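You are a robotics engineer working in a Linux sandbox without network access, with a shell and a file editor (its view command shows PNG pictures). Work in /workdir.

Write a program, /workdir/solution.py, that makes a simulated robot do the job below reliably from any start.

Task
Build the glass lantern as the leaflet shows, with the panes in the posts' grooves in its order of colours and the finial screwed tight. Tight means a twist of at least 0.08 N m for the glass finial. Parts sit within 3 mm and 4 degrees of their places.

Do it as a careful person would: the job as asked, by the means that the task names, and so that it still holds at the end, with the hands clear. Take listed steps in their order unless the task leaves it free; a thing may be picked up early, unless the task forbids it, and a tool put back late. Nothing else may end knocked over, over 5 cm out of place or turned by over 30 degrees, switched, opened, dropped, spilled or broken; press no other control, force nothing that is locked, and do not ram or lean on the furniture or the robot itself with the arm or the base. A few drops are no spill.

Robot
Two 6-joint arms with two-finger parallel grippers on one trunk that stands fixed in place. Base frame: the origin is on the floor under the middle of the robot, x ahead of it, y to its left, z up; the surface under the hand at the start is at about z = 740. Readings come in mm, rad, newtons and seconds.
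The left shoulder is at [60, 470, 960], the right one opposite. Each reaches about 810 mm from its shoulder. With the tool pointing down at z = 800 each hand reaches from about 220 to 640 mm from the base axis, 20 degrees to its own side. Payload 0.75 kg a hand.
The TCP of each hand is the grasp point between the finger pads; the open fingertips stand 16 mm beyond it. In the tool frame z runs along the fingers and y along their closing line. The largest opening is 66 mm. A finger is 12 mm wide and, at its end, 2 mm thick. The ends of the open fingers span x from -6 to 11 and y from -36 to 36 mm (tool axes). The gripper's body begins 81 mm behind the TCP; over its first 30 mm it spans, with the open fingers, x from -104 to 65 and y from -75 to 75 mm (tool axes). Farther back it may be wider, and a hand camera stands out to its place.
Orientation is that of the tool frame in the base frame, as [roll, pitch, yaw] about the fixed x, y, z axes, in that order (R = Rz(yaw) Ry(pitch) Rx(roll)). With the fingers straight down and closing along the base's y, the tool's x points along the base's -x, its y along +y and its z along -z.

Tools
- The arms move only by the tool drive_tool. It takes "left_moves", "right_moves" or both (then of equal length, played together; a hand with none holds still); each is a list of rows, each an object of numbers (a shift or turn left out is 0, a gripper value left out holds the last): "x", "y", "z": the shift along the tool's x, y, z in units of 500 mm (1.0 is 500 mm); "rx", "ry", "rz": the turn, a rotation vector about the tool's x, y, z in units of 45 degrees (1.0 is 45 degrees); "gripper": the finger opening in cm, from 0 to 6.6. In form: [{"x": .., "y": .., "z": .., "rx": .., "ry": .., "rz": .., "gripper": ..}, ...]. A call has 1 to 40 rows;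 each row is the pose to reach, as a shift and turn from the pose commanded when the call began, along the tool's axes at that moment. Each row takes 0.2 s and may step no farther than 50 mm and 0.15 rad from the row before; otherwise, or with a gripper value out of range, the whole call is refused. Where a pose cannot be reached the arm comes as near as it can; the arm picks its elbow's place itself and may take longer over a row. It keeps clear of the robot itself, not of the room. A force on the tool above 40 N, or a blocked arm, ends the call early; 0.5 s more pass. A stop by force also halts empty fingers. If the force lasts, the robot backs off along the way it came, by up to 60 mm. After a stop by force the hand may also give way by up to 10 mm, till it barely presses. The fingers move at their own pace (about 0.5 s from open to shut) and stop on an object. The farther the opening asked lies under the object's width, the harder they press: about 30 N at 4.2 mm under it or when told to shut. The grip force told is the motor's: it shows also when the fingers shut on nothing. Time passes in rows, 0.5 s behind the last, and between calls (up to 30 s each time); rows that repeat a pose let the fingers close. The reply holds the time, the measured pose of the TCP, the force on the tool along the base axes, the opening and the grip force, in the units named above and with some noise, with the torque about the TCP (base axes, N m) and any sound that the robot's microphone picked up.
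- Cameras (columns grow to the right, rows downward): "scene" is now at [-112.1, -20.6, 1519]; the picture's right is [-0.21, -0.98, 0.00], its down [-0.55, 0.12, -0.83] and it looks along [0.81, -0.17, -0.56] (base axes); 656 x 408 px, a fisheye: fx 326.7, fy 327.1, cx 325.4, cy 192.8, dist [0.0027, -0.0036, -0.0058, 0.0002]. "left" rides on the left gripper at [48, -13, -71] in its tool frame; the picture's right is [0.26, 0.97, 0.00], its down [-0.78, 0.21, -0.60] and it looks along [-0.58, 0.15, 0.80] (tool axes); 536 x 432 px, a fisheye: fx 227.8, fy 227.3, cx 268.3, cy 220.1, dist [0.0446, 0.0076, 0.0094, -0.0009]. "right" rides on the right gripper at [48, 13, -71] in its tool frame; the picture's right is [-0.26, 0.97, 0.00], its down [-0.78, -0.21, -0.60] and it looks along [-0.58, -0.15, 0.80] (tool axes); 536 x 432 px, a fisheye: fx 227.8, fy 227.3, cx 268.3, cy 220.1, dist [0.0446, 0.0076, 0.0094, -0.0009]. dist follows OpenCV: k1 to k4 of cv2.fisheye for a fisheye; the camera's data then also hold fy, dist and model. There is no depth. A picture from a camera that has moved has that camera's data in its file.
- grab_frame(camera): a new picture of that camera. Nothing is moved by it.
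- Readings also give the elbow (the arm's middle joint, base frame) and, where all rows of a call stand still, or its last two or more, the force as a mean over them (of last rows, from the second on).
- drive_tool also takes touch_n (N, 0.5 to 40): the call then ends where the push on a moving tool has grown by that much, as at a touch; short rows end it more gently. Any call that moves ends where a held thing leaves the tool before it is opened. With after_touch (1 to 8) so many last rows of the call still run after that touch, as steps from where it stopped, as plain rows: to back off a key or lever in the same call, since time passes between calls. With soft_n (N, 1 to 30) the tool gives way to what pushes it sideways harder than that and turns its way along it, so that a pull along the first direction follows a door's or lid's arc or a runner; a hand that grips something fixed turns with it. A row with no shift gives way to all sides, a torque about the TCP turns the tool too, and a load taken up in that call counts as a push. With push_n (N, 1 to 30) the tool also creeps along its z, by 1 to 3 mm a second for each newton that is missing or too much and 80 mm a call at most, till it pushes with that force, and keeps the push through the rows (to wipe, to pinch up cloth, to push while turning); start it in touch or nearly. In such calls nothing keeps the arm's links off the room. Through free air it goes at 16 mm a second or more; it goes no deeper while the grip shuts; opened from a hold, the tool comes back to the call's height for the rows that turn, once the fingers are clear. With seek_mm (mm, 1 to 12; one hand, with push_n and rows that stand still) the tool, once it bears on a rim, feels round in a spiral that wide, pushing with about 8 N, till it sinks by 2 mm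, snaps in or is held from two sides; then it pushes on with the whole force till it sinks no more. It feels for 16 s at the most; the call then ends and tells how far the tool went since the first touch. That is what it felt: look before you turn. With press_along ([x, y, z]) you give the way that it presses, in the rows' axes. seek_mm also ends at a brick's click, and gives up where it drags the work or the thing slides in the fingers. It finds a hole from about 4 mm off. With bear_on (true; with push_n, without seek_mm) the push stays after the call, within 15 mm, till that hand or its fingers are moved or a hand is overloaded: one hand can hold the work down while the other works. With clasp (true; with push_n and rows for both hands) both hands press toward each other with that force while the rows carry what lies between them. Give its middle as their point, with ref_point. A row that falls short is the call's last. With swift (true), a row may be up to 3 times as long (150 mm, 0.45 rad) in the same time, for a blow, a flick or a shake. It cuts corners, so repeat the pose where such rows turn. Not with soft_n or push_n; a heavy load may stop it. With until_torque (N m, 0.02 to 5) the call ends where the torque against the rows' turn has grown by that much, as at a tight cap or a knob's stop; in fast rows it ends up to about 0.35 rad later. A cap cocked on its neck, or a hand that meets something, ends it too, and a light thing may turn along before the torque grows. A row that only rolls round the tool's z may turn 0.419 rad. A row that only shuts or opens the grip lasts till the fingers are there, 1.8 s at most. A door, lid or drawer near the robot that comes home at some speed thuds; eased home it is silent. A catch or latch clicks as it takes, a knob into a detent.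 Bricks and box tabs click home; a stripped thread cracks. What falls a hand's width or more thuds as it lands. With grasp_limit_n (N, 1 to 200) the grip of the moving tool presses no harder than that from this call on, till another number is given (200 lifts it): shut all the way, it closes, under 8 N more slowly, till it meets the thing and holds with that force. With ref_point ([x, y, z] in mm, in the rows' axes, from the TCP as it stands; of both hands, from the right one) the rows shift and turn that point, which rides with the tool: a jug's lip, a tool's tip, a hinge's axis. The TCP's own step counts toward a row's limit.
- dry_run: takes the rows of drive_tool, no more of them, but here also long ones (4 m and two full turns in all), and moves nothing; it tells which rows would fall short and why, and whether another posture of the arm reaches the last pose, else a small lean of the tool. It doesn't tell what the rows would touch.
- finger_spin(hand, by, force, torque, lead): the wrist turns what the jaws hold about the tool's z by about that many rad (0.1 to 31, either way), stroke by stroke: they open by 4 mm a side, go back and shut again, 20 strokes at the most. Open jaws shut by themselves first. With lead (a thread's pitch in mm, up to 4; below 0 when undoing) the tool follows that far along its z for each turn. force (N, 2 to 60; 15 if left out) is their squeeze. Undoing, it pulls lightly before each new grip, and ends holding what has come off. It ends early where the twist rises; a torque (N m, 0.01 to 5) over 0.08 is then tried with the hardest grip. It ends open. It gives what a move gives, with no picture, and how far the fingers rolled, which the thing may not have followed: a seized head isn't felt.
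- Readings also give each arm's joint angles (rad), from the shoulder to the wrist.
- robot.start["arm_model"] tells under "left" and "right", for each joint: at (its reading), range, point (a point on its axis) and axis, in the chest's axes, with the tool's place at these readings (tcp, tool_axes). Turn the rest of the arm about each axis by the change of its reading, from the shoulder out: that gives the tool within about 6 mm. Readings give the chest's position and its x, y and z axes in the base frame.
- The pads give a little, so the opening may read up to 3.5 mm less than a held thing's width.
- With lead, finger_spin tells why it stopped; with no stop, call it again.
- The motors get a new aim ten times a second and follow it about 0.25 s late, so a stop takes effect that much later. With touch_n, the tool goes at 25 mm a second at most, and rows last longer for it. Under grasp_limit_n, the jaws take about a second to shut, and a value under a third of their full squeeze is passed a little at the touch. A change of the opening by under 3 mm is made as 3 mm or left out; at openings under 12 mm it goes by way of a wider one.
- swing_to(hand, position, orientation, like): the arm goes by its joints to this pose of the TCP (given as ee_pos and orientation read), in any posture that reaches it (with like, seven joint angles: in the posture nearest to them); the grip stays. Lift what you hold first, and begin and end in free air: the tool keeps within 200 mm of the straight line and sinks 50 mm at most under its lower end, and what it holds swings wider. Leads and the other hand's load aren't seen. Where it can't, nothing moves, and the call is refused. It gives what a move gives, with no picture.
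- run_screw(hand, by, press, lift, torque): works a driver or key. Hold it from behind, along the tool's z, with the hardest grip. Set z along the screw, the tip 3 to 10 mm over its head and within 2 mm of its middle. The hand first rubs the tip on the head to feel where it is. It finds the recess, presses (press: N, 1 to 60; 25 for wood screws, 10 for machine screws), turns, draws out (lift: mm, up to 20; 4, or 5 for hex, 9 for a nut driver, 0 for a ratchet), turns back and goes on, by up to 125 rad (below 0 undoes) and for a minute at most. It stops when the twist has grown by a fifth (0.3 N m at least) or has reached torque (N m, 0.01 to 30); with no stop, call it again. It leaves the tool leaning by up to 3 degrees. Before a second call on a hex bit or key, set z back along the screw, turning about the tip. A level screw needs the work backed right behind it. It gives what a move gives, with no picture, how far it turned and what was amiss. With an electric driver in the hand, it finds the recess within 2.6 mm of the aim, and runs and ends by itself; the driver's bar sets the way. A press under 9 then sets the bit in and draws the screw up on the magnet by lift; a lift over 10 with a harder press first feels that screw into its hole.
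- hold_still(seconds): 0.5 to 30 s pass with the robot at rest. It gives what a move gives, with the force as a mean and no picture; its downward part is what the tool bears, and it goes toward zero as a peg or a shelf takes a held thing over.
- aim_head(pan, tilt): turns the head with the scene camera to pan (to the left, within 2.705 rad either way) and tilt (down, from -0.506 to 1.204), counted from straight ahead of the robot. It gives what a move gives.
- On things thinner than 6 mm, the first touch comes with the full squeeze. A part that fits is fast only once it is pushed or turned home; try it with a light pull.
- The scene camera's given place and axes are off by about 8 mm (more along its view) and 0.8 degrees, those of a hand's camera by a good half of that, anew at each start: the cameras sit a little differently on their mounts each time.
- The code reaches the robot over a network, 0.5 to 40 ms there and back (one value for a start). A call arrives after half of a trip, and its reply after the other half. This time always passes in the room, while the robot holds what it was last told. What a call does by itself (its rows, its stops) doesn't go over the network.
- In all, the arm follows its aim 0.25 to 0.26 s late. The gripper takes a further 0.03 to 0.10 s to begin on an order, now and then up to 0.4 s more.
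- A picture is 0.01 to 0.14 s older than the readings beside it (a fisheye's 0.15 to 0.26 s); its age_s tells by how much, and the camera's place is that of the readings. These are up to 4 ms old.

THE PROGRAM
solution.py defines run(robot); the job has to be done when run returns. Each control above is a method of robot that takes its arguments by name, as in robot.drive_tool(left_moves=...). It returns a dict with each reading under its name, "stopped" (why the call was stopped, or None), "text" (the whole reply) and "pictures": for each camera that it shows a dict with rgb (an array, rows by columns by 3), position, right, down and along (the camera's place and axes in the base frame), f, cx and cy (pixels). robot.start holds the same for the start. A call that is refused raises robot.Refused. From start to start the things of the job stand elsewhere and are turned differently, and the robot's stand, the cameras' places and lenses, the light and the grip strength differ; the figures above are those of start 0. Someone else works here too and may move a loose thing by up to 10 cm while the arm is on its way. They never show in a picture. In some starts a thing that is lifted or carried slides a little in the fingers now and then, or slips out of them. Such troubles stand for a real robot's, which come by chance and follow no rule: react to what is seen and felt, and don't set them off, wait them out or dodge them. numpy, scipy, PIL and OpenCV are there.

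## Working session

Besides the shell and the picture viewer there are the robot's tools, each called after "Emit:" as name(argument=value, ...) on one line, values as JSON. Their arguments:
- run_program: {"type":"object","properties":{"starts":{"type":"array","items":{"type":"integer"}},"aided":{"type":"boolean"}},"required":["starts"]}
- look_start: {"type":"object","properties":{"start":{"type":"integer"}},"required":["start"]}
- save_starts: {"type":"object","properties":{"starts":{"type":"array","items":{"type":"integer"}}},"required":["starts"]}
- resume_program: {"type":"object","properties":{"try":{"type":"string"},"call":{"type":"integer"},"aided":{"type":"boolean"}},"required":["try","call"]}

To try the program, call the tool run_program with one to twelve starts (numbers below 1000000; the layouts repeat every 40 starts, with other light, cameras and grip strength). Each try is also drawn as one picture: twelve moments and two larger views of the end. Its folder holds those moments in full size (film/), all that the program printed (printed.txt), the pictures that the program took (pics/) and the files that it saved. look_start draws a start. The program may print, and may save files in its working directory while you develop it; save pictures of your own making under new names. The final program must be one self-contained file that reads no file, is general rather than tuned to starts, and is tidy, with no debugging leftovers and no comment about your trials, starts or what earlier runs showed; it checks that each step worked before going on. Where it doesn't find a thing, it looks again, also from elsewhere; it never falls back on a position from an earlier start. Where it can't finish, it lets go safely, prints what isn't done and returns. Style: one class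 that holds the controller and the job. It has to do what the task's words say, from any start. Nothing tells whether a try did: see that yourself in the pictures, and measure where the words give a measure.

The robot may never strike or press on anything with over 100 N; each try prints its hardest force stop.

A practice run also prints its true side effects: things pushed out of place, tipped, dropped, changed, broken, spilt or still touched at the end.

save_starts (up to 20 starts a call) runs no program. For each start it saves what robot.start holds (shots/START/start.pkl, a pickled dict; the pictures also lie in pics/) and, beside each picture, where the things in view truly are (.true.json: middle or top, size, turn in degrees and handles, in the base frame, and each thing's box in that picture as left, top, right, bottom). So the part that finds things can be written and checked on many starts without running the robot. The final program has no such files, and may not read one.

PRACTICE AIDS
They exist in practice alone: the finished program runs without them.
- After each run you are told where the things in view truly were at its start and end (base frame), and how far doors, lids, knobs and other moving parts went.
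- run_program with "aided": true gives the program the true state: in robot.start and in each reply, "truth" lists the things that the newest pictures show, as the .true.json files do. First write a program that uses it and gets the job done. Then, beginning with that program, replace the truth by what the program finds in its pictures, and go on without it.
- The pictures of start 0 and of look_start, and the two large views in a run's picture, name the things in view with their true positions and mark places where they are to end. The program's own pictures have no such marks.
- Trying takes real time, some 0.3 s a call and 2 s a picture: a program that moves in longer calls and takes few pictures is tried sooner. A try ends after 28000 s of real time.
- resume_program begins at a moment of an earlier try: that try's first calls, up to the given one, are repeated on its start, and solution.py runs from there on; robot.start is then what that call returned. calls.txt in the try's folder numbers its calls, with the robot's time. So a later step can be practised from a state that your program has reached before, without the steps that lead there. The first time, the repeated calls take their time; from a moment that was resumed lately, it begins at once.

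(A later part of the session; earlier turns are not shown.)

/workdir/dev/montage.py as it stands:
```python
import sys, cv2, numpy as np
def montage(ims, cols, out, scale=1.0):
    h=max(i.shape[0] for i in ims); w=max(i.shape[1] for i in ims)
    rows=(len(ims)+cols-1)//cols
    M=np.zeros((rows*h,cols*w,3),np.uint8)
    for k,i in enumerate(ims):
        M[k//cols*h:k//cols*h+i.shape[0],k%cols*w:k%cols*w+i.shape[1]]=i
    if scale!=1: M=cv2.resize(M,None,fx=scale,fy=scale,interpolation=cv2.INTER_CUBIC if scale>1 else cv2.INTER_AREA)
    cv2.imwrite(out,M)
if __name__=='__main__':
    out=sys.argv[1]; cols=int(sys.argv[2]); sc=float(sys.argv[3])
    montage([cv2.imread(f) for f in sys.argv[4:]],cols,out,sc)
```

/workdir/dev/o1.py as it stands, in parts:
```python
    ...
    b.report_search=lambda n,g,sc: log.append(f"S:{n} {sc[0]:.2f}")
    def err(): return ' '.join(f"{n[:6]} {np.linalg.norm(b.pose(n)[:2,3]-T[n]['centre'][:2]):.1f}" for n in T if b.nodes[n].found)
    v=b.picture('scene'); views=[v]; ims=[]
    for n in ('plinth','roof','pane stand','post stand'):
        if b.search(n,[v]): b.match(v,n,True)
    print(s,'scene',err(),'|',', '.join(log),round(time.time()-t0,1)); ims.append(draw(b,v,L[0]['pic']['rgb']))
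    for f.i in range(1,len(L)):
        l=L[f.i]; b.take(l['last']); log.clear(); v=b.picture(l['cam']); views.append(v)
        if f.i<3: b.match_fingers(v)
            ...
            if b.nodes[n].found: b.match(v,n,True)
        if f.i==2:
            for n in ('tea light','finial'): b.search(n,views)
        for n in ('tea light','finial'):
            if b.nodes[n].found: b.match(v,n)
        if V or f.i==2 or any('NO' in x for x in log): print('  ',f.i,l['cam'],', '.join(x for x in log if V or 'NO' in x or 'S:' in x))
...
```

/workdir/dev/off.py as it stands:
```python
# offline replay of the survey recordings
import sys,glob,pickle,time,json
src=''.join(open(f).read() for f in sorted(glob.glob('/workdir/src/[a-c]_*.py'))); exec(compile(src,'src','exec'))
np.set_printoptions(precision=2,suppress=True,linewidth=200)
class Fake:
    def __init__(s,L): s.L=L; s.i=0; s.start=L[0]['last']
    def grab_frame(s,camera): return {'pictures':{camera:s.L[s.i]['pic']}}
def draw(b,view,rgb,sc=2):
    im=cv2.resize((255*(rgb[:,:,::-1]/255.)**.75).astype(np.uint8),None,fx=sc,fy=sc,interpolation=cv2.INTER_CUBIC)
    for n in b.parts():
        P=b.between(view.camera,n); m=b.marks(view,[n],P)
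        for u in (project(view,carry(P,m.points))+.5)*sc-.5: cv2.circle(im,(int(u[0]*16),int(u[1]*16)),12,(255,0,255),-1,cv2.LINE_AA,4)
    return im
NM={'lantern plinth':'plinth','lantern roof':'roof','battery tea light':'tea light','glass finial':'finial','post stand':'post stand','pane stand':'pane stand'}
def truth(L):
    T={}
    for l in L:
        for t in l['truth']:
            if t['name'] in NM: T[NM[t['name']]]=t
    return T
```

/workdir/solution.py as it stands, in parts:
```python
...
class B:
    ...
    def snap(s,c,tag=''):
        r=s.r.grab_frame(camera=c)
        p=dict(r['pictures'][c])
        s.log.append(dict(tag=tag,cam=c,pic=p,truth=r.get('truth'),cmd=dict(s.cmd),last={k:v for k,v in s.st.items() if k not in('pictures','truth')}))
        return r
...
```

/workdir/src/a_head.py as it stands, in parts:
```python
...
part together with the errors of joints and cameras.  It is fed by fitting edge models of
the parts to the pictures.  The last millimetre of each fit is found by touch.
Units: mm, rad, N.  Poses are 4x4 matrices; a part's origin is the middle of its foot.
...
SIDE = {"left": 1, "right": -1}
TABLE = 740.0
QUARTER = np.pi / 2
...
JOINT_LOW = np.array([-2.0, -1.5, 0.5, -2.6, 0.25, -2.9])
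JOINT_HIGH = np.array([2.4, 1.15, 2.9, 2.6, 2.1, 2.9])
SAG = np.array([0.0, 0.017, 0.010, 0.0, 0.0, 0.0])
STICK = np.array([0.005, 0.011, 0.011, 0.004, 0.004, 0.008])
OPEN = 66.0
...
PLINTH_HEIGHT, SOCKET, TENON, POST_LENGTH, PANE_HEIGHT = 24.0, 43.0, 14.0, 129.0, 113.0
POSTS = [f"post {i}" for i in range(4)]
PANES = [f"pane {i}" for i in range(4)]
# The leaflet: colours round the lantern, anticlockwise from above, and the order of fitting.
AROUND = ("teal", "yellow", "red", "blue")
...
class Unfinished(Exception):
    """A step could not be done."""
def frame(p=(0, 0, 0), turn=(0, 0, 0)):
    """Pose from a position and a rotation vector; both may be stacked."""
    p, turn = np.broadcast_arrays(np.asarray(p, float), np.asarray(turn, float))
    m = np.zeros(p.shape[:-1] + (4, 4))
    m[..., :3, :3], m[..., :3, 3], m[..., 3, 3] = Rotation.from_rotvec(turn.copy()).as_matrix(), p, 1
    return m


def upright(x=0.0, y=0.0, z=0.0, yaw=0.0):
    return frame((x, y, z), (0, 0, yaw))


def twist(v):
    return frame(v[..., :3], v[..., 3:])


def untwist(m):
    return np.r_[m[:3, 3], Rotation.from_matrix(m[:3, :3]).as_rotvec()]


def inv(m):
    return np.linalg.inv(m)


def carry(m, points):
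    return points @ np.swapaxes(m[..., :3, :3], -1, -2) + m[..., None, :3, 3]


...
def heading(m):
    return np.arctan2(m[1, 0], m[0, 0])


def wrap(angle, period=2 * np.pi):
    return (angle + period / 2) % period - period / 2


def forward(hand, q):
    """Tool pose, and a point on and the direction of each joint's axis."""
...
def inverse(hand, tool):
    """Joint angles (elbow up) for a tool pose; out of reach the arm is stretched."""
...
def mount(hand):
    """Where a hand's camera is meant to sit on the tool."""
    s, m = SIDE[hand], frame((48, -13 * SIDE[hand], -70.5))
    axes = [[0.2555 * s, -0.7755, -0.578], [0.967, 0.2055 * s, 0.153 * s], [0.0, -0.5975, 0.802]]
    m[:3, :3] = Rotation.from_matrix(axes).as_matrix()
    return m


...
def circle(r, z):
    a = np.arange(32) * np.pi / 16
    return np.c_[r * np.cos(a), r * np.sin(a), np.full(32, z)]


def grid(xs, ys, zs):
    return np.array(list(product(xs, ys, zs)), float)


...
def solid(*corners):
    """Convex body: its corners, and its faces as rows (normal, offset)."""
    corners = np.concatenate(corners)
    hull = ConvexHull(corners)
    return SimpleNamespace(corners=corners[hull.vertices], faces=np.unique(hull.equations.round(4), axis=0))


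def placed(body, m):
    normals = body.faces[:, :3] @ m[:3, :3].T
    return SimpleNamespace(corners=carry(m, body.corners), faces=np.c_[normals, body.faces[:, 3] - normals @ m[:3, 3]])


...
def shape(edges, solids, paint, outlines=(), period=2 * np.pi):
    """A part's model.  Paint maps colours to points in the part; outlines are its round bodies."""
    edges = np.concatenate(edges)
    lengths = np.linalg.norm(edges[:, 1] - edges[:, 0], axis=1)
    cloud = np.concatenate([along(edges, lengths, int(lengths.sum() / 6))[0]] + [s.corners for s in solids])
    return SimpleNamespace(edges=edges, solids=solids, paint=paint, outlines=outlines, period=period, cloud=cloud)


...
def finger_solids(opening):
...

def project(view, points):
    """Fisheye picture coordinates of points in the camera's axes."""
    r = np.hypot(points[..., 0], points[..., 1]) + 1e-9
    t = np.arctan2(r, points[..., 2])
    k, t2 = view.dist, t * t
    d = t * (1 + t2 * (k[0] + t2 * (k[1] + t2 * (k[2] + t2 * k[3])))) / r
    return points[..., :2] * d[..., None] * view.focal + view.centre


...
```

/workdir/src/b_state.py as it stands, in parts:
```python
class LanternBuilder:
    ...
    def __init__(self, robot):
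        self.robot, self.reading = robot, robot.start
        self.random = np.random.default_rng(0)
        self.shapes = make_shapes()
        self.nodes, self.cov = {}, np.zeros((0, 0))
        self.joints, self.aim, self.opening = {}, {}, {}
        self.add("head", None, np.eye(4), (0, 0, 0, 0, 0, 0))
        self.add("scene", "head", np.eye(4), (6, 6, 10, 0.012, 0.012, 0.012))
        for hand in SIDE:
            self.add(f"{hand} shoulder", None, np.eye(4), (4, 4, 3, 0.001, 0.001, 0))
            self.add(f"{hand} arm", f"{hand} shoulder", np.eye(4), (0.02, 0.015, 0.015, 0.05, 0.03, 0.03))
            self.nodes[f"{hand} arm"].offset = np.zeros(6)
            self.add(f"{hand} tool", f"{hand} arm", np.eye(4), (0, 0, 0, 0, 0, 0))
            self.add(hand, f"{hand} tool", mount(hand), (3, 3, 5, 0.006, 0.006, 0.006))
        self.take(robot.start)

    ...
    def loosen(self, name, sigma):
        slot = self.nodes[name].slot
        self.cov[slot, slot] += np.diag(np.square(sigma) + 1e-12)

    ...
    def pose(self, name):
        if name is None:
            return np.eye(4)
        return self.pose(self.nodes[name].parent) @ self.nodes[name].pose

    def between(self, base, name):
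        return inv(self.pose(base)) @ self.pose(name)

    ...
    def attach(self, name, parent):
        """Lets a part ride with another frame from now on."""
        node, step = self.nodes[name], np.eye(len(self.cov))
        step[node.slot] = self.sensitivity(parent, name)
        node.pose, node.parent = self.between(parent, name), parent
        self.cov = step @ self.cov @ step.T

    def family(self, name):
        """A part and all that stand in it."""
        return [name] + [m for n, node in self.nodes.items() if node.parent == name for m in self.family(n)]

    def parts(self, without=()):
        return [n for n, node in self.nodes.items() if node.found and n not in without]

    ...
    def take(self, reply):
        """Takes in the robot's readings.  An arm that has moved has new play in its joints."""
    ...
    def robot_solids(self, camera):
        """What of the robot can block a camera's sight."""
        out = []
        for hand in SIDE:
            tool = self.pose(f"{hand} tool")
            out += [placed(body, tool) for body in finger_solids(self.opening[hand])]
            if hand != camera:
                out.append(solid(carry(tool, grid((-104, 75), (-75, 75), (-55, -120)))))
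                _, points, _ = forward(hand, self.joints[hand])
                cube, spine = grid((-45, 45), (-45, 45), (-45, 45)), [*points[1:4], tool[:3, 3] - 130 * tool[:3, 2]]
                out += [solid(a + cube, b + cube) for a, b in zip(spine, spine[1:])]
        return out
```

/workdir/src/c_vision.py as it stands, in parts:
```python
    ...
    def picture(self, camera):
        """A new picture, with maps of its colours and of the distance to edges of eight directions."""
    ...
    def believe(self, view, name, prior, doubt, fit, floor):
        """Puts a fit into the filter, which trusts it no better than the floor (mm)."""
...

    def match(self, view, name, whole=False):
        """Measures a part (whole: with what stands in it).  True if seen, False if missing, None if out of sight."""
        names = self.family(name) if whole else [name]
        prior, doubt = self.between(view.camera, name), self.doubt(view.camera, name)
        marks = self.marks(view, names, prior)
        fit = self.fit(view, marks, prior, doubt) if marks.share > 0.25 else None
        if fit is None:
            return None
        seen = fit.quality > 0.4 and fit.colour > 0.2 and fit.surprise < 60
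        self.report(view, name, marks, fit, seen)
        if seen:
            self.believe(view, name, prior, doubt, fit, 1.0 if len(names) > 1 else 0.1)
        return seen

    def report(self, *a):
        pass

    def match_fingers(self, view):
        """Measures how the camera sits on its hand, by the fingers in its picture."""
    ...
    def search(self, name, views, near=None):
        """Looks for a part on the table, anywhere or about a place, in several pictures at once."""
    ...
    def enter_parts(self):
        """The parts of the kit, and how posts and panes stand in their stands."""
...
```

View /workdir/tmp/m.png

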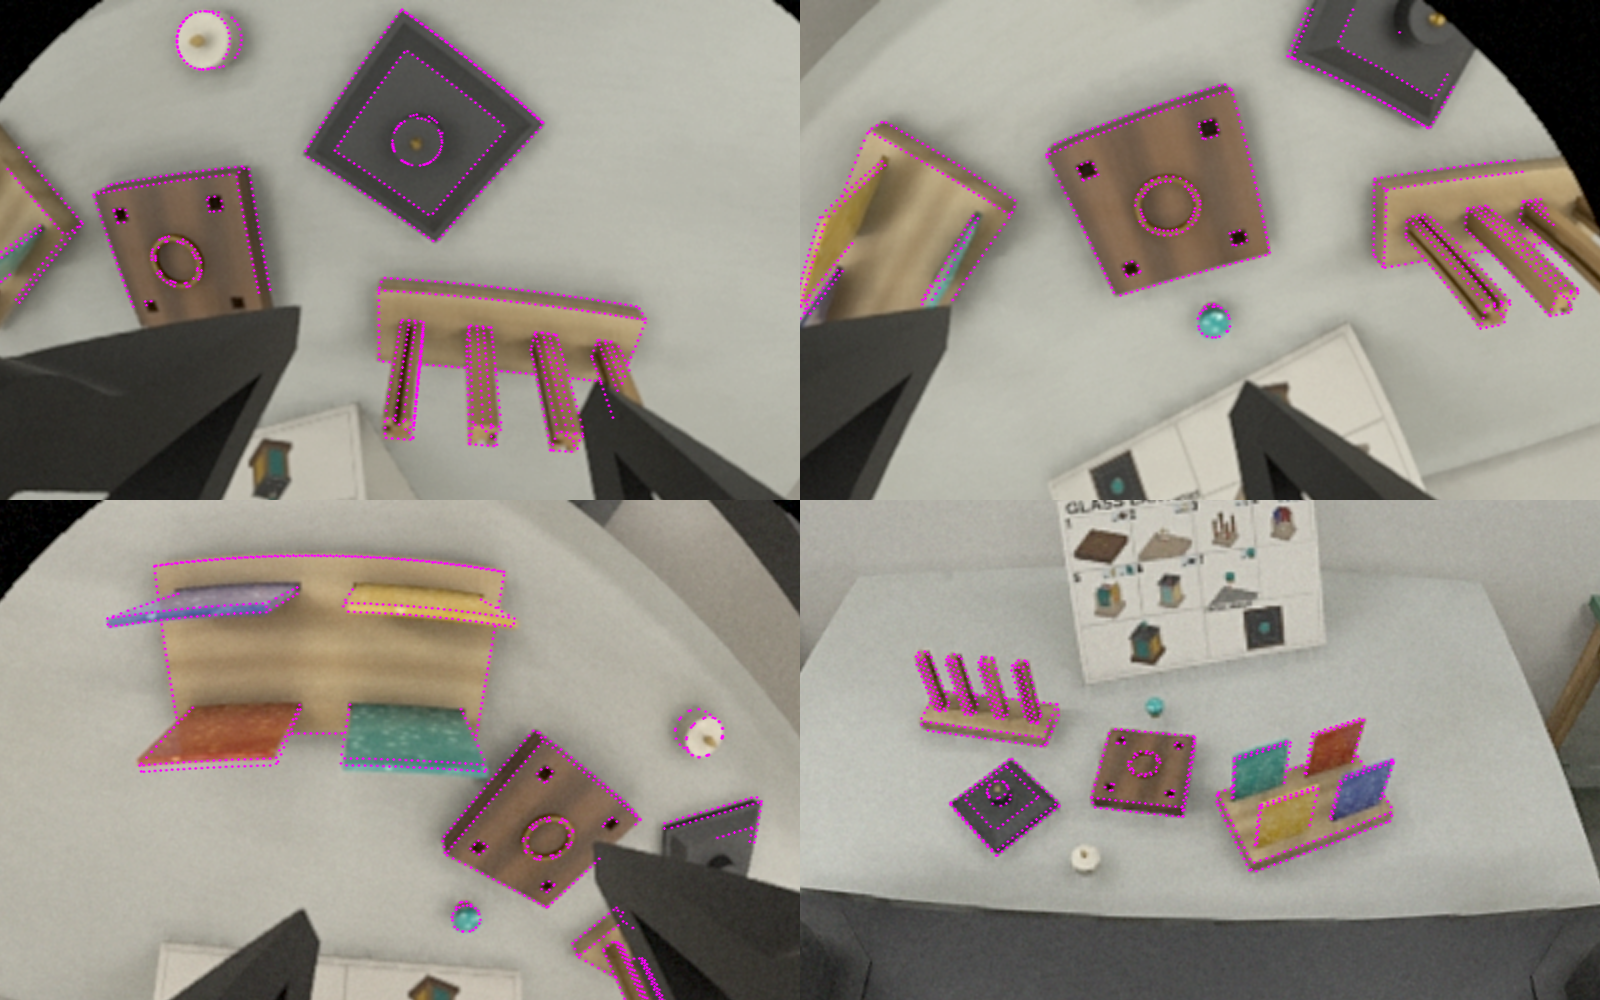

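```bash
cd /workdir
python - <<'E'
s=open('/workdir/src/c_vision.py').read()
old=s[s.index("    def match(self"):s.index("    def report(self")]
new='''    def match(self, view, names, floor=0.1):
        """Measures parts as one body.  True if seen, False if missing, None if out of sight."""
        prior, doubt = self.between(view.camera, names[0]), self.doubt(view.camera, names[0])
        marks = self.marks(view, names, prior)
        fit = self.fit(view, marks, prior, doubt) if marks.share > 0.25 else None
        if fit is None:
            return None
        seen = fit.quality > 0.45 and fit.colour > 0.25 and fit.surprise < 60
        self.report(view, names[0], marks, fit, seen)
        if seen:
            self.believe(view, names[0], prior, doubt, fit, floor)
        return seen

    def look(self, camera, *wanted):
        """Takes a picture and measures the large things in it, then the wanted parts.  Tells what was seen."""
        view = self.picture(camera)
        if camera in SIDE and self.doubt(camera, f"{camera} tool")[:3, :3].trace() > 9:
            self.match_fingers(view)
        large = [n for n in LARGE if self.nodes[n].found and self.nodes[n].parent is None]
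        if large and self.doubt(camera, large[0])[3:5, 3:5].trace() > 0.01 ** 2:
            self.match(view, [m for n in large for m in self.family(n)], 2.0)
        view.seen = {}
        for name in large:
            whole = name.endswith("stand")
            view.seen[name] = self.match(view, self.family(name) if whole else [name], 1.0 if whole else 0.1)
        for name in wanted:
            if name not in view.seen:
                view.seen[name] = self.match(view, [name])
        return view

'''
s=s.replace(old,new)
open('/workdir/src/c_vision.py','w').write(s)
s=open('/workdir/src/a_head.py').read()
s=s.replace('''# The leaflet''','''LARGE, SMALL = ("plinth", "roof", "pane stand", "post stand"), ("tea light", "finial")
# The leaflet''')
open('/workdir/src/a_head.py','w').write(s)
s=open('/workdir/dev/o1.py').read()
s=s.replace("if b.search(n,[v]): b.match(v,n,True)","if b.search(n,[v]): b.match(v,b.family(n),1.0)")
a=s.index("v=b.picture(l['cam'])"); e=s.index("        if f.i==2:")
s=s[:a]+"v=b.look(l['cam']); views.append(v)\n"+s[e:]
s=s.replace("if b.nodes[n].found: b.match(v,n)","if b.nodes[n].found: b.match(v,[n])")
s=s.replace("print(s,'scene',err(),'|',', '.join(log),round(time.time()-t0,1))","print(s)")
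s=s.replace("def err(): return ' '.join(f\"{n[:6]} {np.linalg.norm(b.pose(n)[:2,3]-T[n]['centre'][:2]):.1f}\" for n in T if b.nodes[n].found)",
"""def err():
        N=[n for n in T if b.nodes[n].found]; A=np.array([b.pose(n)[:2,3] for n in N])@[1,1j]; C=np.array([T[n]['centre'][:2] for n in N])@[1,1j]
        k=[n in LARGE for n in N]; A=A-A[k].mean(); C=C-C[k].mean(); r=(C*A.conj())[k].sum(); return ' '.join(f'{n[:6]} {e:.1f}' for n,e in zip(N,abs(A*r/abs(r)-C)))""")
open('/workdir/dev/o1.py','w').write(s)
E
python dev/o1.py 0 81 82 45 49 56 58 59 60 67 71 77 79 2>&1 | cut -c1-200
```

```text
81
   2 right S:tea light 0.67, S:finial 0.58
  end plinth 0.8 tea li 1.8 roof 1.5 finial 2.0 post s 2.0 pane s 2.7 4.2 [ 1.   0.4 -1.1 -1.8  0.5  2.2] [-1.5  0.2 -0.8  3.2  3.9  0.9]
82
   2 right S:tea light 0.65, S:finial 0.64
  end plinth 0.8 tea li 1.2 roof 1.7 finial 4.8 post s 0.7 pane s 1.9 3.9 [-0.9  0.2 -0.1  4.1 -1.9  3.2] [-0.2  0.4 -0.3 -0.1  1.4 -1. ]
45
   2 right plinth 79 q0.42 c0.25 s0 NO, post s 171 q0.41 c0.60 s2 NO, S:tea light 0.62, S:finial 0.56
  end plinth 0.2 tea li 2.1 roof 1.3 finial 3.2 post s 1.2 pane s 1.5 4.0 [-1.9  0.3 -0.   2.8 -0.   1. ] [ 1.9  0.3 -1.  -4.  -3.6 -0.7]
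49
   2 right S:tea light 0.43, S:finial 0.54
  end plinth 0.9 tea li 3.3 roof 0.9 finial 1.9 post s 1.7 pane s 2.1 4.0 [ 0.2  0.3 -0.6 -1.1  0.1  1.6] [-0.5 -0.  -0.6  1.1 -0.8  0.3]
56
   2 right S:tea light 0.60, S:finial 0.60
  end plinth 1.4 tea li 3.5 roof 1.2 finial 2.2 post s 1.3 pane s 1.6 4.2 [ 0.6  0.5 -0.3 -3.8  0.4 -0.9] [ 0.2  0.  -0.5  0.1  1.5 -3.1]
58
   2 right S:tea light 0.53, S:finial 0.60
   9 right roof 65 q0.39 c0.94 s0 NO
  end plinth 0.8 tea li 3.3 roof 1.6 finial 2.5 post s 2.3 pane s 2.5 4.1 [-0.7  0.4 -0.9  1.6 -0.4  3.6] [-0.   0.3 -0.6 -0.5  1.3  2.1]
59
   2 right roof 76 q0.21 c0.71 s0 NO, S:tea light 0.49, S:finial 0.60
  end plinth 0.7 tea li 1.6 roof 1.6 finial 1.2 pane s 1.5 post s 1.9 4.1 [-0.5  0.4 -1.1  1.7  0.3  1.7] [ 1.2  0.4 -0.2 -3.7 -0.4 -2.4]
60
   1 left plinth 88 q0.40 c0.35 s0 NO
   2 right S:tea light 0.57, S:finial 0.51
  end plinth 2.0 tea li 1.0 roof 0.9 finial 2.6 post s 1.8 pane s 1.0 4.1 [-0.   0.2 -0.7 -2.6  2.2 -0.3] [-0.  -0.2 -0.5  1.3 -1.1 -2. ]
67
   2 right S:tea light 0.60, S:finial 0.60
  end plinth 0.8 tea li 1.0 roof 1.4 finial 1.7 post s 1.5 pane s 1.9 3.9 [ 0.2  0.6 -0.9 -0.8 -0.9 -1.3] [-0.6  0.4 -0.2  1.1 -0.2  0.7]
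71
   2 right S:tea light 0.55, S:finial 0.57, tea li 18 q0.52 c0.07 s12 NO
  end plinth 0.3 tea li 0.9 roof 1.1 finial 2.7 post s 0.8 pane s 1.7 4.0 [ 0.1  0.3 -0.3 -1.5 -1.   1.4] [ 0.4 -0.2 -0.2 -0.2 -2.   3.7]
77
   2 right S:tea light 0.62, S:finial 0.55
  end plinth 1.7 tea li 0.7 roof 1.5 finial 1.9 pane s 1.9 post s 1.2 4.1 [ 0.2  0.1 -0.5 -0.   1.3 -1.4] [ 0.1  0.5 -0.8 -1.   1.  -0.1]
79
   2 right S:tea light 0.60, S:finial 0.66
  end plinth 0.8 tea li 0.7 roof 1.7 finial 2.7 post s 0.7 pane s 1.8 4.2 [-0.5  0.7 -0.8 -0.3  1.7 -5.5] [-0.   0.4 -0.4  0.7 -2.   0.9]
```

```bash
cd /workdir; cat > src/d_move.py <<'E'
    # ------------------------------------------------------------------ moving

    def angles(self, hand, tool=None):
        """True joint angles: the present ones, or those for a tool pose."""
        if tool is None:
            return self.joints[hand] + self.nodes[f"{hand} arm"].offset
        return inverse(hand, inv(self.pose(f"{hand} shoulder")) @ tool)

    def tool_at(self, hand, q):
        return self.pose(f"{hand} shoulder") @ forward(hand, q)[0]

    def tool(self, hand):
        return self.pose(f"{hand} tool")

    def send(self, hand, commands, grip=None, **options):
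        """Plays commanded joint angles as rows."""
        back = inv(forward(hand, self.aim[hand])[0])
        rows = []
        for q in commands:
            step = untwist(back @ forward(hand, q)[0]) / np.repeat((500, np.pi / 4), 3)
            rows.append(dict(zip(("x", "y", "z", "rx", "ry", "rz"), step.tolist())))
            if grip is not None:
                rows[-1]["gripper"] = float(grip) / 10
        reply = self.take(self.robot.drive_tool(**{f"{hand}_moves": rows}, **options))
        self.aim[hand] = commands[-1]
        if reply["stopped"] or "push_n" in options:
            self.aim[hand] = self.joints[hand] - SAG
        return reply

    def drive(self, hand, path, grip=None, free=True, pace=40.0, **options):
        """Follows true joint angles.  Each joint is led by as much as it sticks, so that it gets there."""
        offset = self.nodes[f"{hand} arm"].offset
        at, commands = self.joints[hand], [self.aim[hand]]
        for q in path:
            change = q - offset - at
            goal = np.where(np.abs(change) > 0.0008, q - offset - SAG + STICK * np.sign(change), commands[-1])
            at = np.where(np.abs(change) > 0.0008, q - offset, at)
            last, count = commands[-1], 1
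            while True:
                tools = [forward(hand, last + (goal - last) * i / count)[0] for i in range(count + 1)]
                steps = np.array([untwist(inv(a) @ b) for a, b in zip(tools, tools[1:])])
                need = max(np.linalg.norm(steps[:, :3], axis=1).max() / pace, np.linalg.norm(steps[:, 3:], axis=1).max() / 0.135)
                if need <= 1:
                    break
                count = max(count + 1, int(count * need))
            commands += [last + (goal - last) * (i + 1) / count for i in range(count)]
        commands = commands[1:] + commands[-1:]
        for start in range(0, len(commands), 40):
            if self.send(hand, commands[start:start + 40], grip, **options)["stopped"]:
                return False
        if free:
            self.aim[hand] = self.joints[hand] + commands[-1] - at
        return True

    def line(self, hand, start, end, step=20.0):
        """Joint angles along a straight line between two tool poses."""
        shift = untwist(inv(start) @ end)
        count = int(max(np.linalg.norm(shift[:3]) / step, np.linalg.norm(shift[3:]) / 0.1)) + 1
        return [self.angles(hand, start @ twist(shift * (i + 1) / count)) for i in range(count)]

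    def slide(self, hand, end, step=20.0, **options):
        return self.drive(hand, self.line(hand, self.tool(hand), end, step), **options)

    def grip(self, hand, opening, **options):
        self.send(hand, [self.aim[hand]] * 3, opening, **options)
        return self.opening[hand]

    def room(self, hand, without=()):
        """The parts that an arm must keep off, and the one that it holds."""
        held = self.family(f"{hand} tool")[1:]
        names = self.parts(list(without) + held)
        cloud = np.concatenate([carry(self.pose(n), self.nodes[n].shape.cloud) for n in names])
        load = [placed(body, self.between(f"{hand} tool", n)) for n in self.parts() if n in held
                for body in self.nodes[n].shape.solids]
        return SimpleNamespace(cloud=cloud, load=load)

    def clearance(self, hand, q, cloud, bodies):
        """Least distance of bodies on the tool, and of the arm itself, from points and from the table."""
        tool, points, _ = forward(hand, q)
        shoulder = self.pose(f"{hand} shoulder")
        tool, points = shoulder @ tool, carry(shoulder, points)
        near, least = carry(inv(tool), cloud), 60.0
        for body in bodies:
            within = near[((near > body.corners.min(0) - least) & (near < body.corners.max(0) + least)).all(1)]
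            if len(within):
                least = min(least, (within @ body.faces[:, :3].T + body.faces[:, 3]).max(1).min())
            least = min(least, (body.corners @ tool[2, :3]).min() + tool[2, 3] - TABLE + 4)
        for a, b in ((points[2], points[3]), (points[3], tool[:3, 3] - 120 * tool[:3, 2])):
            t = np.clip((cloud - a) @ (b - a) / ((b - a) @ (b - a)), 0, 1)
            least = min(least, np.linalg.norm(cloud - a - t[:, None] * (b - a), axis=1).min() - 55, b[2] - TABLE - 55)
        return least

    def travel(self, hand, end, grip=None):
        """Goes to a tool pose through free air: straight in the joints, or else over the top."""
        room, start, goal = self.room(hand), self.angles(hand), self.angles(hand, end)
        bodies = gripper_solids(hand, self.opening[hand]) + room.load
        needed = min(20, *(self.clearance(hand, q, room.cloud, bodies) - 3 for q in (start, goal)))

        def raised(q, height):
            return np.clip(self.angles(hand, upright(z=height) @ self.tool_at(hand, q)), JOINT_LOW, JOINT_HIGH)

        def drawn_in(q, share):
            return q + share * (self.angles(hand, self.parking(hand)) - q) * (0, 1, 1, 0, 0, 0)

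        routes = [[]] + [[raised(start, h), raised(goal, h)] for h in (30, 60, 100, 150)]
        routes += [[raised(start, h), drawn_in(raised(start, h), 0.7), drawn_in(raised(goal, h), 0.7), raised(goal, h)]
                   for h in (60, 150)]
        best, best_gap = None, -np.inf
        for route in routes:
            stops = [start, *route, goal]
            gap = min(self.clearance(hand, a + (b - a) * t, room.cloud, bodies) for a, b in zip(stops, stops[1:])
                      for t in np.linspace(0, 1, 3 + int(np.abs(b - a).max() / 0.05)))
            if gap > best_gap:
                best, best_gap = stops, gap
            if gap >= needed:
                break
        if best_gap < min(needed, 5):
            raise Unfinished("there is no free way for the arm")
        if not self.drive(hand, best[1:], grip):
            raise Unfinished("the arm was stopped on its way")

    def parking(self, hand):
        return upright(260, 470 * SIDE[hand], 1050, -0.87 * SIDE[hand]) @ leaning(0.7)

    def park(self, hand):
        self.travel(hand, self.parking(hand))

    def unfold(self):
        """Takes both arms aside, out of the head's sight."""
        for hand in SIDE:
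            self.aim[hand] = self.joints[hand] - SAG
            self.drive(hand, [self.angles(hand, self.parking(hand))], OPEN)
        self.take(self.robot.aim_head(pan=0.0, tilt=0.87))

    def survey(self):
        self.enter_parts()
        self.unfold()
        views = [self.picture("scene")]
        for name in LARGE:
            if self.search(name, views):
                self.match(views[0], self.family(name), 1.0)
        views += [self.look(hand) for hand in SIDE]
        for name in SMALL:
            self.search(name, views)

E
python - <<'E'
s=open('/workdir/src/a_head.py').read()
s=s.replace('''def project(view''','''def gripper_solids(hand, opening):
    body = solid(grid((-104, 65), (-75, 75), (-81, -125)))
    camera = solid(carry(mount(hand), grid((-24, 24), (-24, 24), (-30, 6))))
    return finger_solids(opening) + [body, camera]


def leaning(tilt):
    """The tool pointing down and this much toward +x, with its camera on the low side."""
    return frame(turn=(0, np.pi - tilt, 0))


def project(view''')
open('/workdir/src/a_head.py','w').write(s)
s=open('/workdir/src/b_state.py').read()
s=s.replace('''out.append(solid(carry(tool, grid((-104, 75), (-75, 75), (-55, -120)))))''','''out += [placed(body, tool) for body in gripper_solids(hand, OPEN)[-2:]]''')
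open('/workdir/src/b_state.py','w').write(s)
E
cat > dev/dbg.py <<'E'


import pickle, time, traceback
np.set_printoptions(precision=1, suppress=True, linewidth=200)
class Spy:
    def __init__(s, robot, b):
        s._r, s._b, s.start, s.Refused = robot, b, robot.start, robot.Refused
    def __getattr__(s, n):
        def call(**kw):
            r = getattr(s._r, n)(**kw); b = s._b; b.calls += 1
            if 'truth' in r and r['truth']: b.truth = r['truth']
            if n == 'grab_frame': b.rgb = r['pictures'][kw['camera']]['rgb']; b.data = r['pictures'][kw['camera']]
            elif r.get('stopped') or any(k in kw for k in ('push_n','touch_n','lead','until_torque')) or any(w in r['text'] for w in ('short','ound','slid')):
                t = r['text']; b.say('REPLY', n, {k: v for k, v in kw.items() if 'moves' not in k}, r.get('stopped'), '|', t[:t.find('clock')][:420].replace('\n', ' '))
            return r
        return call
class Dbg(LanternBuilder):
    def __init__(s, robot):
        s.calls = 0; s.f = open('dbg.txt', 'w'); s.n = 0; s.truth = []; s.notes = []
        super().__init__(Spy(robot, s))
    def say(s, *a): print(f'[{s.calls} {s.reading["clock"]:.0f}s]', *a, file=s.f, flush=True)
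    def report(s, v, n, m, ft, seen):
        s.notes.append(f"{n} {len(m.points)} q{ft.quality:.2f} c{ft.colour:.2f} s{ft.surprise:.0f}{'' if seen else ' NO'}")
    def report_search(s, n, g, sc): s.say('search', n, g[0], round(sc[0], 2))
    def picture(s, camera):
        v = super().picture(camera); v.rgb = s.rgb; v.data = s.data; s.n += 1; v.n = s.n
        v.before = pickle.dumps(dict(nodes={k: SimpleNamespace(**{**vars(n), 'shape': None}) for k, n in s.nodes.items()}, cov=s.cov, joints=s.joints, opening=s.opening))
        return v
    def look(s, camera, *w, **k):
        v = super().look(camera, *w, **k); s.show(v); return v
    def show(s, v):
        s.say('look', v.n, v.camera, ', '.join(s.notes)); s.notes = []
        pts = [project(v, carry(P, s.marks(v, [n], P).points)) for n in s.parts() for P in [s.between(v.camera, n)]]
        pickle.dump(dict(data=v.data, camera=v.camera, before=v.before, pts=np.concatenate(pts), truth=s.truth, poses={n: s.pose(n) for n in s.nodes}), open(f'v{v.n:03d}.pkl', 'wb'))
    def rel(s, base, name):
        d = untwist(s.between(base, name)); return np.r_[d[:3], np.degrees(d[3:])]
    def tr(s, key):
        return [(t['centre'], t['yaw'], t['tilt']) for t in s.truth if key in t['name']]
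    def force(s, h): return np.array(s.reading[h + '_ft_force'])
    def dump(s):
        pickle.dump(dict(nodes=s.nodes, cov=s.cov, joints=s.joints, aim=s.aim), open(f'state{s.calls}.pkl', 'wb'))
E
cat > dev/mk.sh <<'E'
#!/bin/bash
cd /workdir; cat src/[a-z]_*.py dev/dbg.py $1 > solution.py; python -m py_compile solution.py && wc -l solution.py
E
chmod +x dev/mk.sh
cat > dev/sh.py <<'E'
# sh.py run cols scale [crop x0,y0,x1,y1] ids... : overlays
import sys,pickle,cv2,numpy as np
from montage import montage
run,cols,sc=sys.argv[1],int(sys.argv[2]),float(sys.argv[3]); ims=[]; crop=None; raw=False
for a in sys.argv[4:]:
    if a=='raw': raw=not raw; continue
    if ',' in a: crop=[int(x) for x in a.split(',')]; continue
    d=pickle.load(open(f'/workdir/runs/{run}/v{int(a):03d}.pkl','rb'))
    im=cv2.resize((255*(d['data']['rgb'][:,:,::-1]/255.)**.7).astype(np.uint8),None,fx=sc,fy=sc,interpolation=cv2.INTER_CUBIC)
    if not raw:
        for u in (d['pts']+.5)*sc-.5: cv2.circle(im,(int(u[0]*16),int(u[1]*16)),10,(255,0,255),-1,cv2.LINE_AA,4)
    if crop: im=np.ascontiguousarray(im[int(crop[1]*sc):int(crop[3]*sc),int(crop[0]*sc):int(crop[2]*sc)])
    cv2.putText(im,a,(4,16),0,.6,(0,255,255),2); ims.append(im)
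montage(ims,cols,'/workdir/tmp/m.png')
E
cat > dev/x1.py <<'E'
def run(robot):
    b = Dbg(robot); h = 'left'
    b.survey()
    def aim_at(h, p, dist, az, tilt):
        R = upright(yaw=az) @ leaning(tilt); return frame(np.array(p) - dist * R[:3, 2]) @ R
    def azim(h, p): return np.arctan2(p[1] - 470 * SIDE[h], p[0] - 60)
    P = b.pose('plinth')[:3, 3]; S = b.pose('post stand')[:3, 3]
    b.travel(h, aim_at(h, P, 220, azim(h, P), .2)); b.look(h, *SMALL)
    b.travel(h, aim_at(h, S, 230, azim(h, S) + .5, .3)); b.look(h, *SMALL)
    # groove directions
    v = b.picture(h)
    for n in POSTS:
        base = b.nodes[n].pose.copy(); q = []
        for k in range(4):
            b.nodes[n].pose = base @ upright(yaw=k * QUARTER)
            pr = b.between(h, n); q.append(b.fit(v, b.marks(v, [n], pr), pr, b.doubt(h, n)).quality)
        b.nodes[n].pose = base @ upright(yaw=int(np.argmax(q)) * QUARTER)
        b.say(n, np.round(np.array(q) * 100), b.pose(n)[:3, 3], np.degrees(heading(b.pose(n))))
    b.show(v); b.say(b.tr('corner post'))
    n = max(POSTS, key=lambda n: b.pose(n)[1, 3])
    yaw = wrap(heading(b.pose(n)), QUARTER)
    def G(): return upright(*b.pose(n)[:3, 3], yaw + wrap(heading(b.pose(n)) - yaw, QUARTER)) @ upright(z=112) @ leaning(0.35)
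    b.travel(h, upright(z=90) @ G(), 36); b.look(h, *POSTS)
    b.slide(h, upright(z=42) @ G()); b.look(h, *POSTS)
    b.say('err', untwist(inv(upright(z=42) @ G()) @ b.tool(h)) * [1, 1, 1, 57, 57, 57])
    b.slide(h, G(), 10); b.look(h, n)
    b.say('err', untwist(inv(G()) @ b.tool(h)) * [1, 1, 1, 57, 57, 57])
    b.slide(h, G()); b.look(h, n)
    b.say('err', untwist(inv(G()) @ b.tool(h)) * [1, 1, 1, 57, 57, 57], b.force(h))
    b.say('width', b.grip(h, 0), b.reading['left_grip_force'], b.force(h))
    b.attach(n, 'left tool'); b.loosen(n, (1, 1, .5, .02, .02, .03)); b.say('in hand', b.rel('left tool', n)); b.look(h, n); b.say('in hand', b.rel('left tool', n))
    b.slide(h, upright(z=40) @ b.tool(h), 5); b.loosen(n, (2, 2, 1, .03, .03, .03)); b.look(h, n); b.say('in hand', b.rel('left tool', n), b.force(h), b.opening[h])
    b.look('right', n); b.look('scene', n)
    # over the plinth
    k = int(np.round(wrap(heading(b.pose(n)) - heading(b.pose('plinth'))) / QUARTER))
    def seat(): return b.pose('plinth') @ upright(yaw=k * QUARTER) @ upright(-SOCKET, -SOCKET, PLINTH_HEIGHT - TENON)
    def goal(z): return upright(z=z) @ seat() @ b.between(n, 'left tool')
    def err(): d = untwist(inv(seat()) @ b.pose(n)); return np.r_[d[:3], np.degrees(d[3:])]
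    b.travel(h, goal(70)); b.loosen(n, (.3, .3, .3, .003, .003, .003)); b.look(h, n); b.say('seat err', err(), b.rel('left tool', n))
    r = 'right'; p = seat()[:3, 3] + (0, 0, 40)
    b.travel(r, aim_at(r, p, 130, azim(r, p), .9)); b.look(r, n); b.say('seat err', err(), b.rel('left tool', n))
    for z in (22, 18, 18):
        b.slide(h, goal(z), 10); b.say('seat err', err()); b.look(h, n); b.say('seat err', err()); b.look(r, n); b.say('seat err', err(), b.rel('left tool', n))
    b.dump()
    down = (-b.tool(h)[2, :3]).tolist()
    b.send(h, [b.aim[h]] * 2, push_n=8, seek_mm=4, press_along=down); b.say('seat err', err(), b.force(h))
    b.loosen(n, (2, 2, 2, .03, .03, .03)); b.look(h, n); b.look(r, n); b.say('seat err', err(), b.rel('left tool', n), b.tr('corner post'))
    b.grip(h, 34); b.attach(n, 'plinth'); b.loosen(n, (1, 1, 2, .02, .02, .02)); b.slide(h, upright(z=60) @ b.tool(h), 10)
    b.look(h, n); b.look(r, n); b.say('seat err', err(), b.tr('corner post'), b.tr('plinth'))
E
dev/mk.sh dev/x1.py
```

```text
917 solution.py
```

Emit:
run_program(starts=[3], aided=true)

```text
start 3: the program ran to its end; ended at 66 s after 45 calls; force stops 0; side effects: none; picture: runs/008_start3/film.png
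truly, at the start (base frame, mm): lantern plinth middle [343.0, 26.0, 755.0], turned -67.0 degrees; grooved corner post middle [495.0, 248.0, 812.0], turned -80.0 degrees; grooved corner post middle [505.0, 194.0, 812.0], turned -80.0 degrees; grooved corner post middle [515.0, 140.0, 812.0], turned 10.0 degrees; grooved corner post middle [525.0, 86.0, 812.0], turned -170.0 degrees; teal lantern pane middle [434.0, -230.0, 802.0], turned -113.0 degrees; yellow lantern pane middle [361.0, -198.0, 802.0], turned -113.0 degrees; red lantern pane middle [387.0, -332.0, 802.0], turned -113.0 degrees; blue lantern pane middle [316.0, -301.0, 802.0], turned -113.0 degrees; battery tea light middle [443.0, -98.0, 759.0], turned -115.0 degrees; lantern roof middle [314.0, 195.0, 765.0], turned -102.0 degrees; glass finial middle [503.0, 2.0, 754.0], turned -179.0 degrees; pane stand middle [374.0, -265.0, 753.0], turned -113.0 degrees; lantern leaflet middle [701.0, -125.0, 873.0], turned -88.0 degrees; post stand middle [510.0, 167.0, 751.0], turned -80.0 degrees
truly, at the end (base frame, mm): lantern plinth middle [343.0, 26.0, 755.0], turned -67.0 degrees; grooved corner post middle [352.0, 78.0, 773.0], turned -59.0 degrees; grooved corner post middle [505.0, 194.0, 812.0], turned -80.0 degrees; grooved corner post middle [515.0, 140.0, 812.0], turned 11.0 degrees; grooved corner post middle [525.0, 86.0, 812.0], turned -169.0 degrees; teal lantern pane middle [434.0, -230.0, 802.0], turned -113.0 degrees; yellow lantern pane middle [361.0, -198.0, 802.0], turned -113.0 degrees; red lantern pane middle [387.0, -332.0, 802.0], turned -113.0 degrees; battery tea light middle [443.0, -98.0, 759.0], turned -115.0 degrees; lantern roof middle [314.0, 195.0, 765.0], turned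 -102.0 degrees; glass finial middle [503.0, 2.0, 754.0], turned -179.0 degrees; post stand middle [510.0, 167.0, 751.0], turned -79.0 degrees; pane stand middle [374.0, -265.0, 753.0], turned -113.0 degrees; lantern leaflet middle [701.0, -125.0, 873.0], turned -88.0 degrees
```

```bash
cd /workdir; cut -c1-420 runs/008_start3/dbg.txt | sed 's/plinth [0-9]* q[0-9.]* c[0-9.]* s[0-9]*, //; s/roof [0-9]* q[0-9.]* c[0-9.]* s[0-9]*, //; s/pane stand [0-9]* q[0-9.]* c[0-9.]* s[0-9]*, //'; cd dev; python sh.py 008_start3 3 1 6 8 10 11 12 16
```

```text
[4 8s] search plinth [335.9  43.    0.4] 0.6
[4 8s] search roof [310.1 217.    1.4] 0.56
[4 8s] search pane stand [ 369.8 -250.7    1.2] 0.56
[4 8s] search post stand [507.  185.9   1.8] 0.55
[5 8s] look 2 left post stand 341 q0.70 c0.96 s1, left tool 200 q0.79 c0.50 s4, plinth 386 q0.53 c0.85 s14, plinth 84 q0.71 c0.91 s1, roof 198 q0.58 c0.97 s8, post stand 492 q0.48 c0.83 s1
[6 8s] look 3 right right tool 200 q0.93 c0.50 s7, plinth 80 q0.85 c0.84 s1, post stand 93 q0.72 c0.75 s0
[6 8s] search tea light [440.8 -81.8  -0.1] 0.53
[6 8s] search finial [501.5  17.5   0. ] 0.56
[8 15s] look 4 left plinth 307 q0.88 c0.83 s2, post stand 371 q0.58 c0.82 s2, tea light 48 q0.79 c0.69 s1, finial 16 q0.77 c0.81 s1
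[10 18s] look 5 left post stand 369 q0.60 c0.91 s5, tea light 21 q0.62 c0.80 s0, finial 26 q0.74 c0.95 s0
[11 18s] post 0 [67. 76. 74. 58.] [525.4  94.8 748. ] -169.237966324291
[11 18s] post 1 [45. 34. 50. 58.] [515.1 148.8 748. ] 10.762033675709013
[11 18s] post 2 [53. 57. 82. 78.] [504.8 202.9 748. ] -79.23796762458687
[11 18s] post 3 [51. 52. 57. 55.] [494.5 256.9 748. ] -79.23796762458687
[11 18s] look 6 left 
[11 18s] [([495.0, 248.0, 812.0], -80.0, 0), ([505.0, 194.0, 812.0], -80.0, 0), ([515.0, 140.0, 812.0], 10.0, 0), ([525.0, 86.0, 812.0], -170.0, 0)]
[13 20s] look 7 left post stand 290 q0.73 c0.87 s4, post 0 125 q0.75 c0.64 s4, post 1 188 q0.83 c0.92 s3, post 2 121 q0.73 c0.92 s1, post 3 149 q0.82 c0.92 s3
[15 21s] look 8 left post stand 270 q0.76 c0.87 s1, post 1 261 q0.82 c0.92 s1, post 2 173 q0.73 c0.92 s1, post 3 221 q0.78 c0.92 s2
[15 21s] err [ 0.1 -2.8 -1.1  0.4  0.2  0.7]
[17 23s] look 9 left post stand 203 q0.77 c0.86 s1, post 3 299 q0.79 c0.91 s4
[17 23s] err [-0.2  0.6 -0.7  0.   0.  -0.3]
[19 25s] look 10 left post stand 219 q0.75 c0.85 s1, post 3 359 q0.80 c0.91 s1
[19 25s] err [ 1.   0.2  1.1 -0.1 -0.4  0.1] [ 0.9 -0.1  1.1]
[20 26s] width 17.4 24.4 [-0.6  0.3  2.1]
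[20 26s] in hand [  37.7   -0.9  103.5  116.2 -116.6  -20.9]
[21 26s] look 11 left post stand 177 q0.78 c0.84 s1, post 3 306 q0.74 c0.84 s1
[21 26s] in hand [  37.5   -0.7  102.6  116.  -117.6  -20.7]
[23 29s] look 12 left post stand 243 q0.81 c0.85 s2, post 3 322 q0.81 c0.83 s0
[23 29s] in hand [  37.1   -0.4  103.3  115.6 -117.2  -21.1] [-0.2 -0.3 -2.6] 17.1
[24 29s] look 13 right post stand 122 q0.69 c0.82 s1
[25 29s] look 14 scene post stand 248 q0.81 c0.94 s0, post 3 20 q0.79 c0.77 s0
[27 34s] look 15 left post 3 288 q0.62 c0.84 s4
[27 34s] seat err [ 3.5  2.  70.4  1.  -0.1  0.5] [  37.4   -0.5  103.6  115.8 -117.4  -20.7]
[29 40s] look 16 right plinth 378 q0.81 c0.90 s4, post stand 262 q0.67 c0.74 s1, post 3 206 q0.74 c0.87 s0
[29 40s] seat err [ 2.7  2.1 69.2  0.9  0.1  0.6] [  37.4   -0.5  103.7  115.7 -117.4  -20.7]
[30 42s] seat err [-0.4  1.8 21.1  0.   0.1  0.2]
[31 42s] look 17 left post stand 105 q0.56 c0.88 s1, post 3 300 q0.61 c0.85 s0
[31 42s] seat err [ 0.4  2.  20.9 -0.   0.2  0.2]
[32 42s] look 18 right post stand 242 q0.70 c0.77 s0, post 3 190 q0.74 c0.90 s2
[32 42s] seat err [ 0.3  1.9 20.9  0.   0.1  0.2] [  37.6   -0.6  103.6  115.6 -117.5  -20.7]
[33 44s] seat err [-0.6 -1.5 16.2 -0.1 -0.1 -0.1]
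[34 44s] look 19 left post stand 118 q0.56 c0.92 s2, post 3 306 q0.72 c0.86 s0
[34 44s] seat err [-0.3 -1.5 16.1 -0.1 -0.  -0.2]
[35 44s] look 20 right post stand 242 q0.70 c0.77 s1, post 3 192 q0.76 c0.89 s2
[35 44s] seat err [-0.4 -1.5 16.1 -0.1 -0.1 -0.1] [  37.6   -0.6  103.6  115.7 -117.5  -20.7]
[36 45s] seat err [ 0.3  1.4 20.5 -0.   0.3 -0.3]
[37 45s] look 21 left post stand 119 q0.55 c0.94 s1, post 3 311 q0.62 c0.84 s0
[37 45s] seat err [ 0.2  1.5 20.4  0.   0.4 -0.3]
[38 45s] look 22 right post stand 240 q0.70 c0.80 s1, post 3 189 q0.77 c0.90 s0
[38 45s] seat err [ 0.2  1.5 20.5  0.   0.4 -0.3] [  37.5   -0.6  103.6  115.7 -117.5  -20.6]
[39 45s] REPLY drive_tool {'push_n': 8, 'seek_mm': 4, 'press_along': [0.3399890592605009, -0.013111089813845305, 0.9403379918449833]} None | 
[39 62s] seat err [ 9.5 14.3  4.4  0.5 -1.1  0.1] [-0.9  3.3  9.3]
[40 62s] look 23 left post stand 129 q0.40 c0.76 s0 NO, post 3 311 q0.53 c0.84 s1
[41 62s] look 24 right post stand 228 q0.70 c0.82 s1, post 3 184 q0.38 c0.70 s0 NO
[41 62s] seat err [ 8.6 13.9  4.5  0.2 -0.4 -1.1] [  38.1    0.3  103.2  116.7 -115.7  -20.4] [([299.0, 45.0, 828.0], -67.0, 8), ([505.0, 194.0, 812.0], -80.0, 0), ([515.0, 140.0, 812.0], 11.0, 0), ([525.0, 86.0, 812.0], -169.0, 0)]
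[44 66s] look 25 left post stand 216 q0.58 c0.96 s1, post 3 206 q0.38 c0.76 s2 NO
[45 66s] look 26 right post stand 233 q0.69 c0.77 s1, post 3 239 q0.19 c0.19 s1 NO
[45 66s] seat err [ 2.5 10.9 -4.3 -0.3  1.  -0.7] [([352.0, 78.0, 773.0], -59.0, 90), ([505.0, 194.0, 812.0], -80.0, 0), ([515.0, 140.0, 812.0], 11.0, 0), ([525.0, 86.0, 812.0], -169.0, 0)] [([343.0, 26.0, 755.0], -67.0, 0)]
```

View /workdir/tmp/m.png

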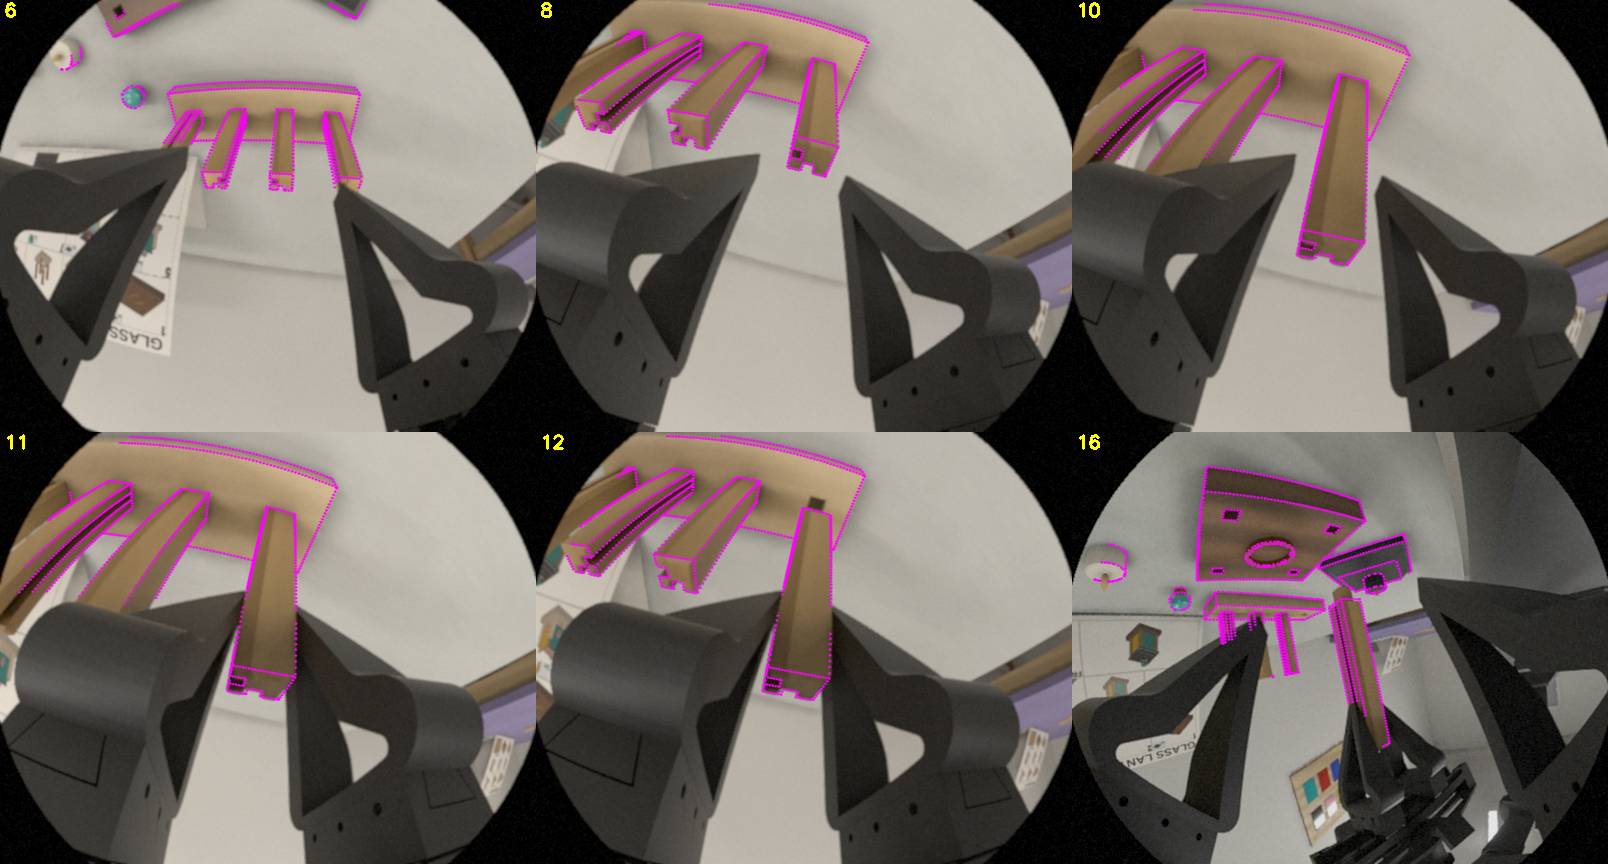

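```bash
cd /workdir; sed -n '36,40p' runs/008_start3/calls.txt | cut -c1-700; cd dev; python sh.py 008_start3 3 2.5 190,0,400,170 21 raw 21 23 190,60,400,230 raw 22 raw 22 24
```

```text
36 45.2 s drive_tool
37 45.3 s grab_frame
38 45.5 s grab_frame
39 61.9 s drive_tool
40 62.0 s grab_frame
```

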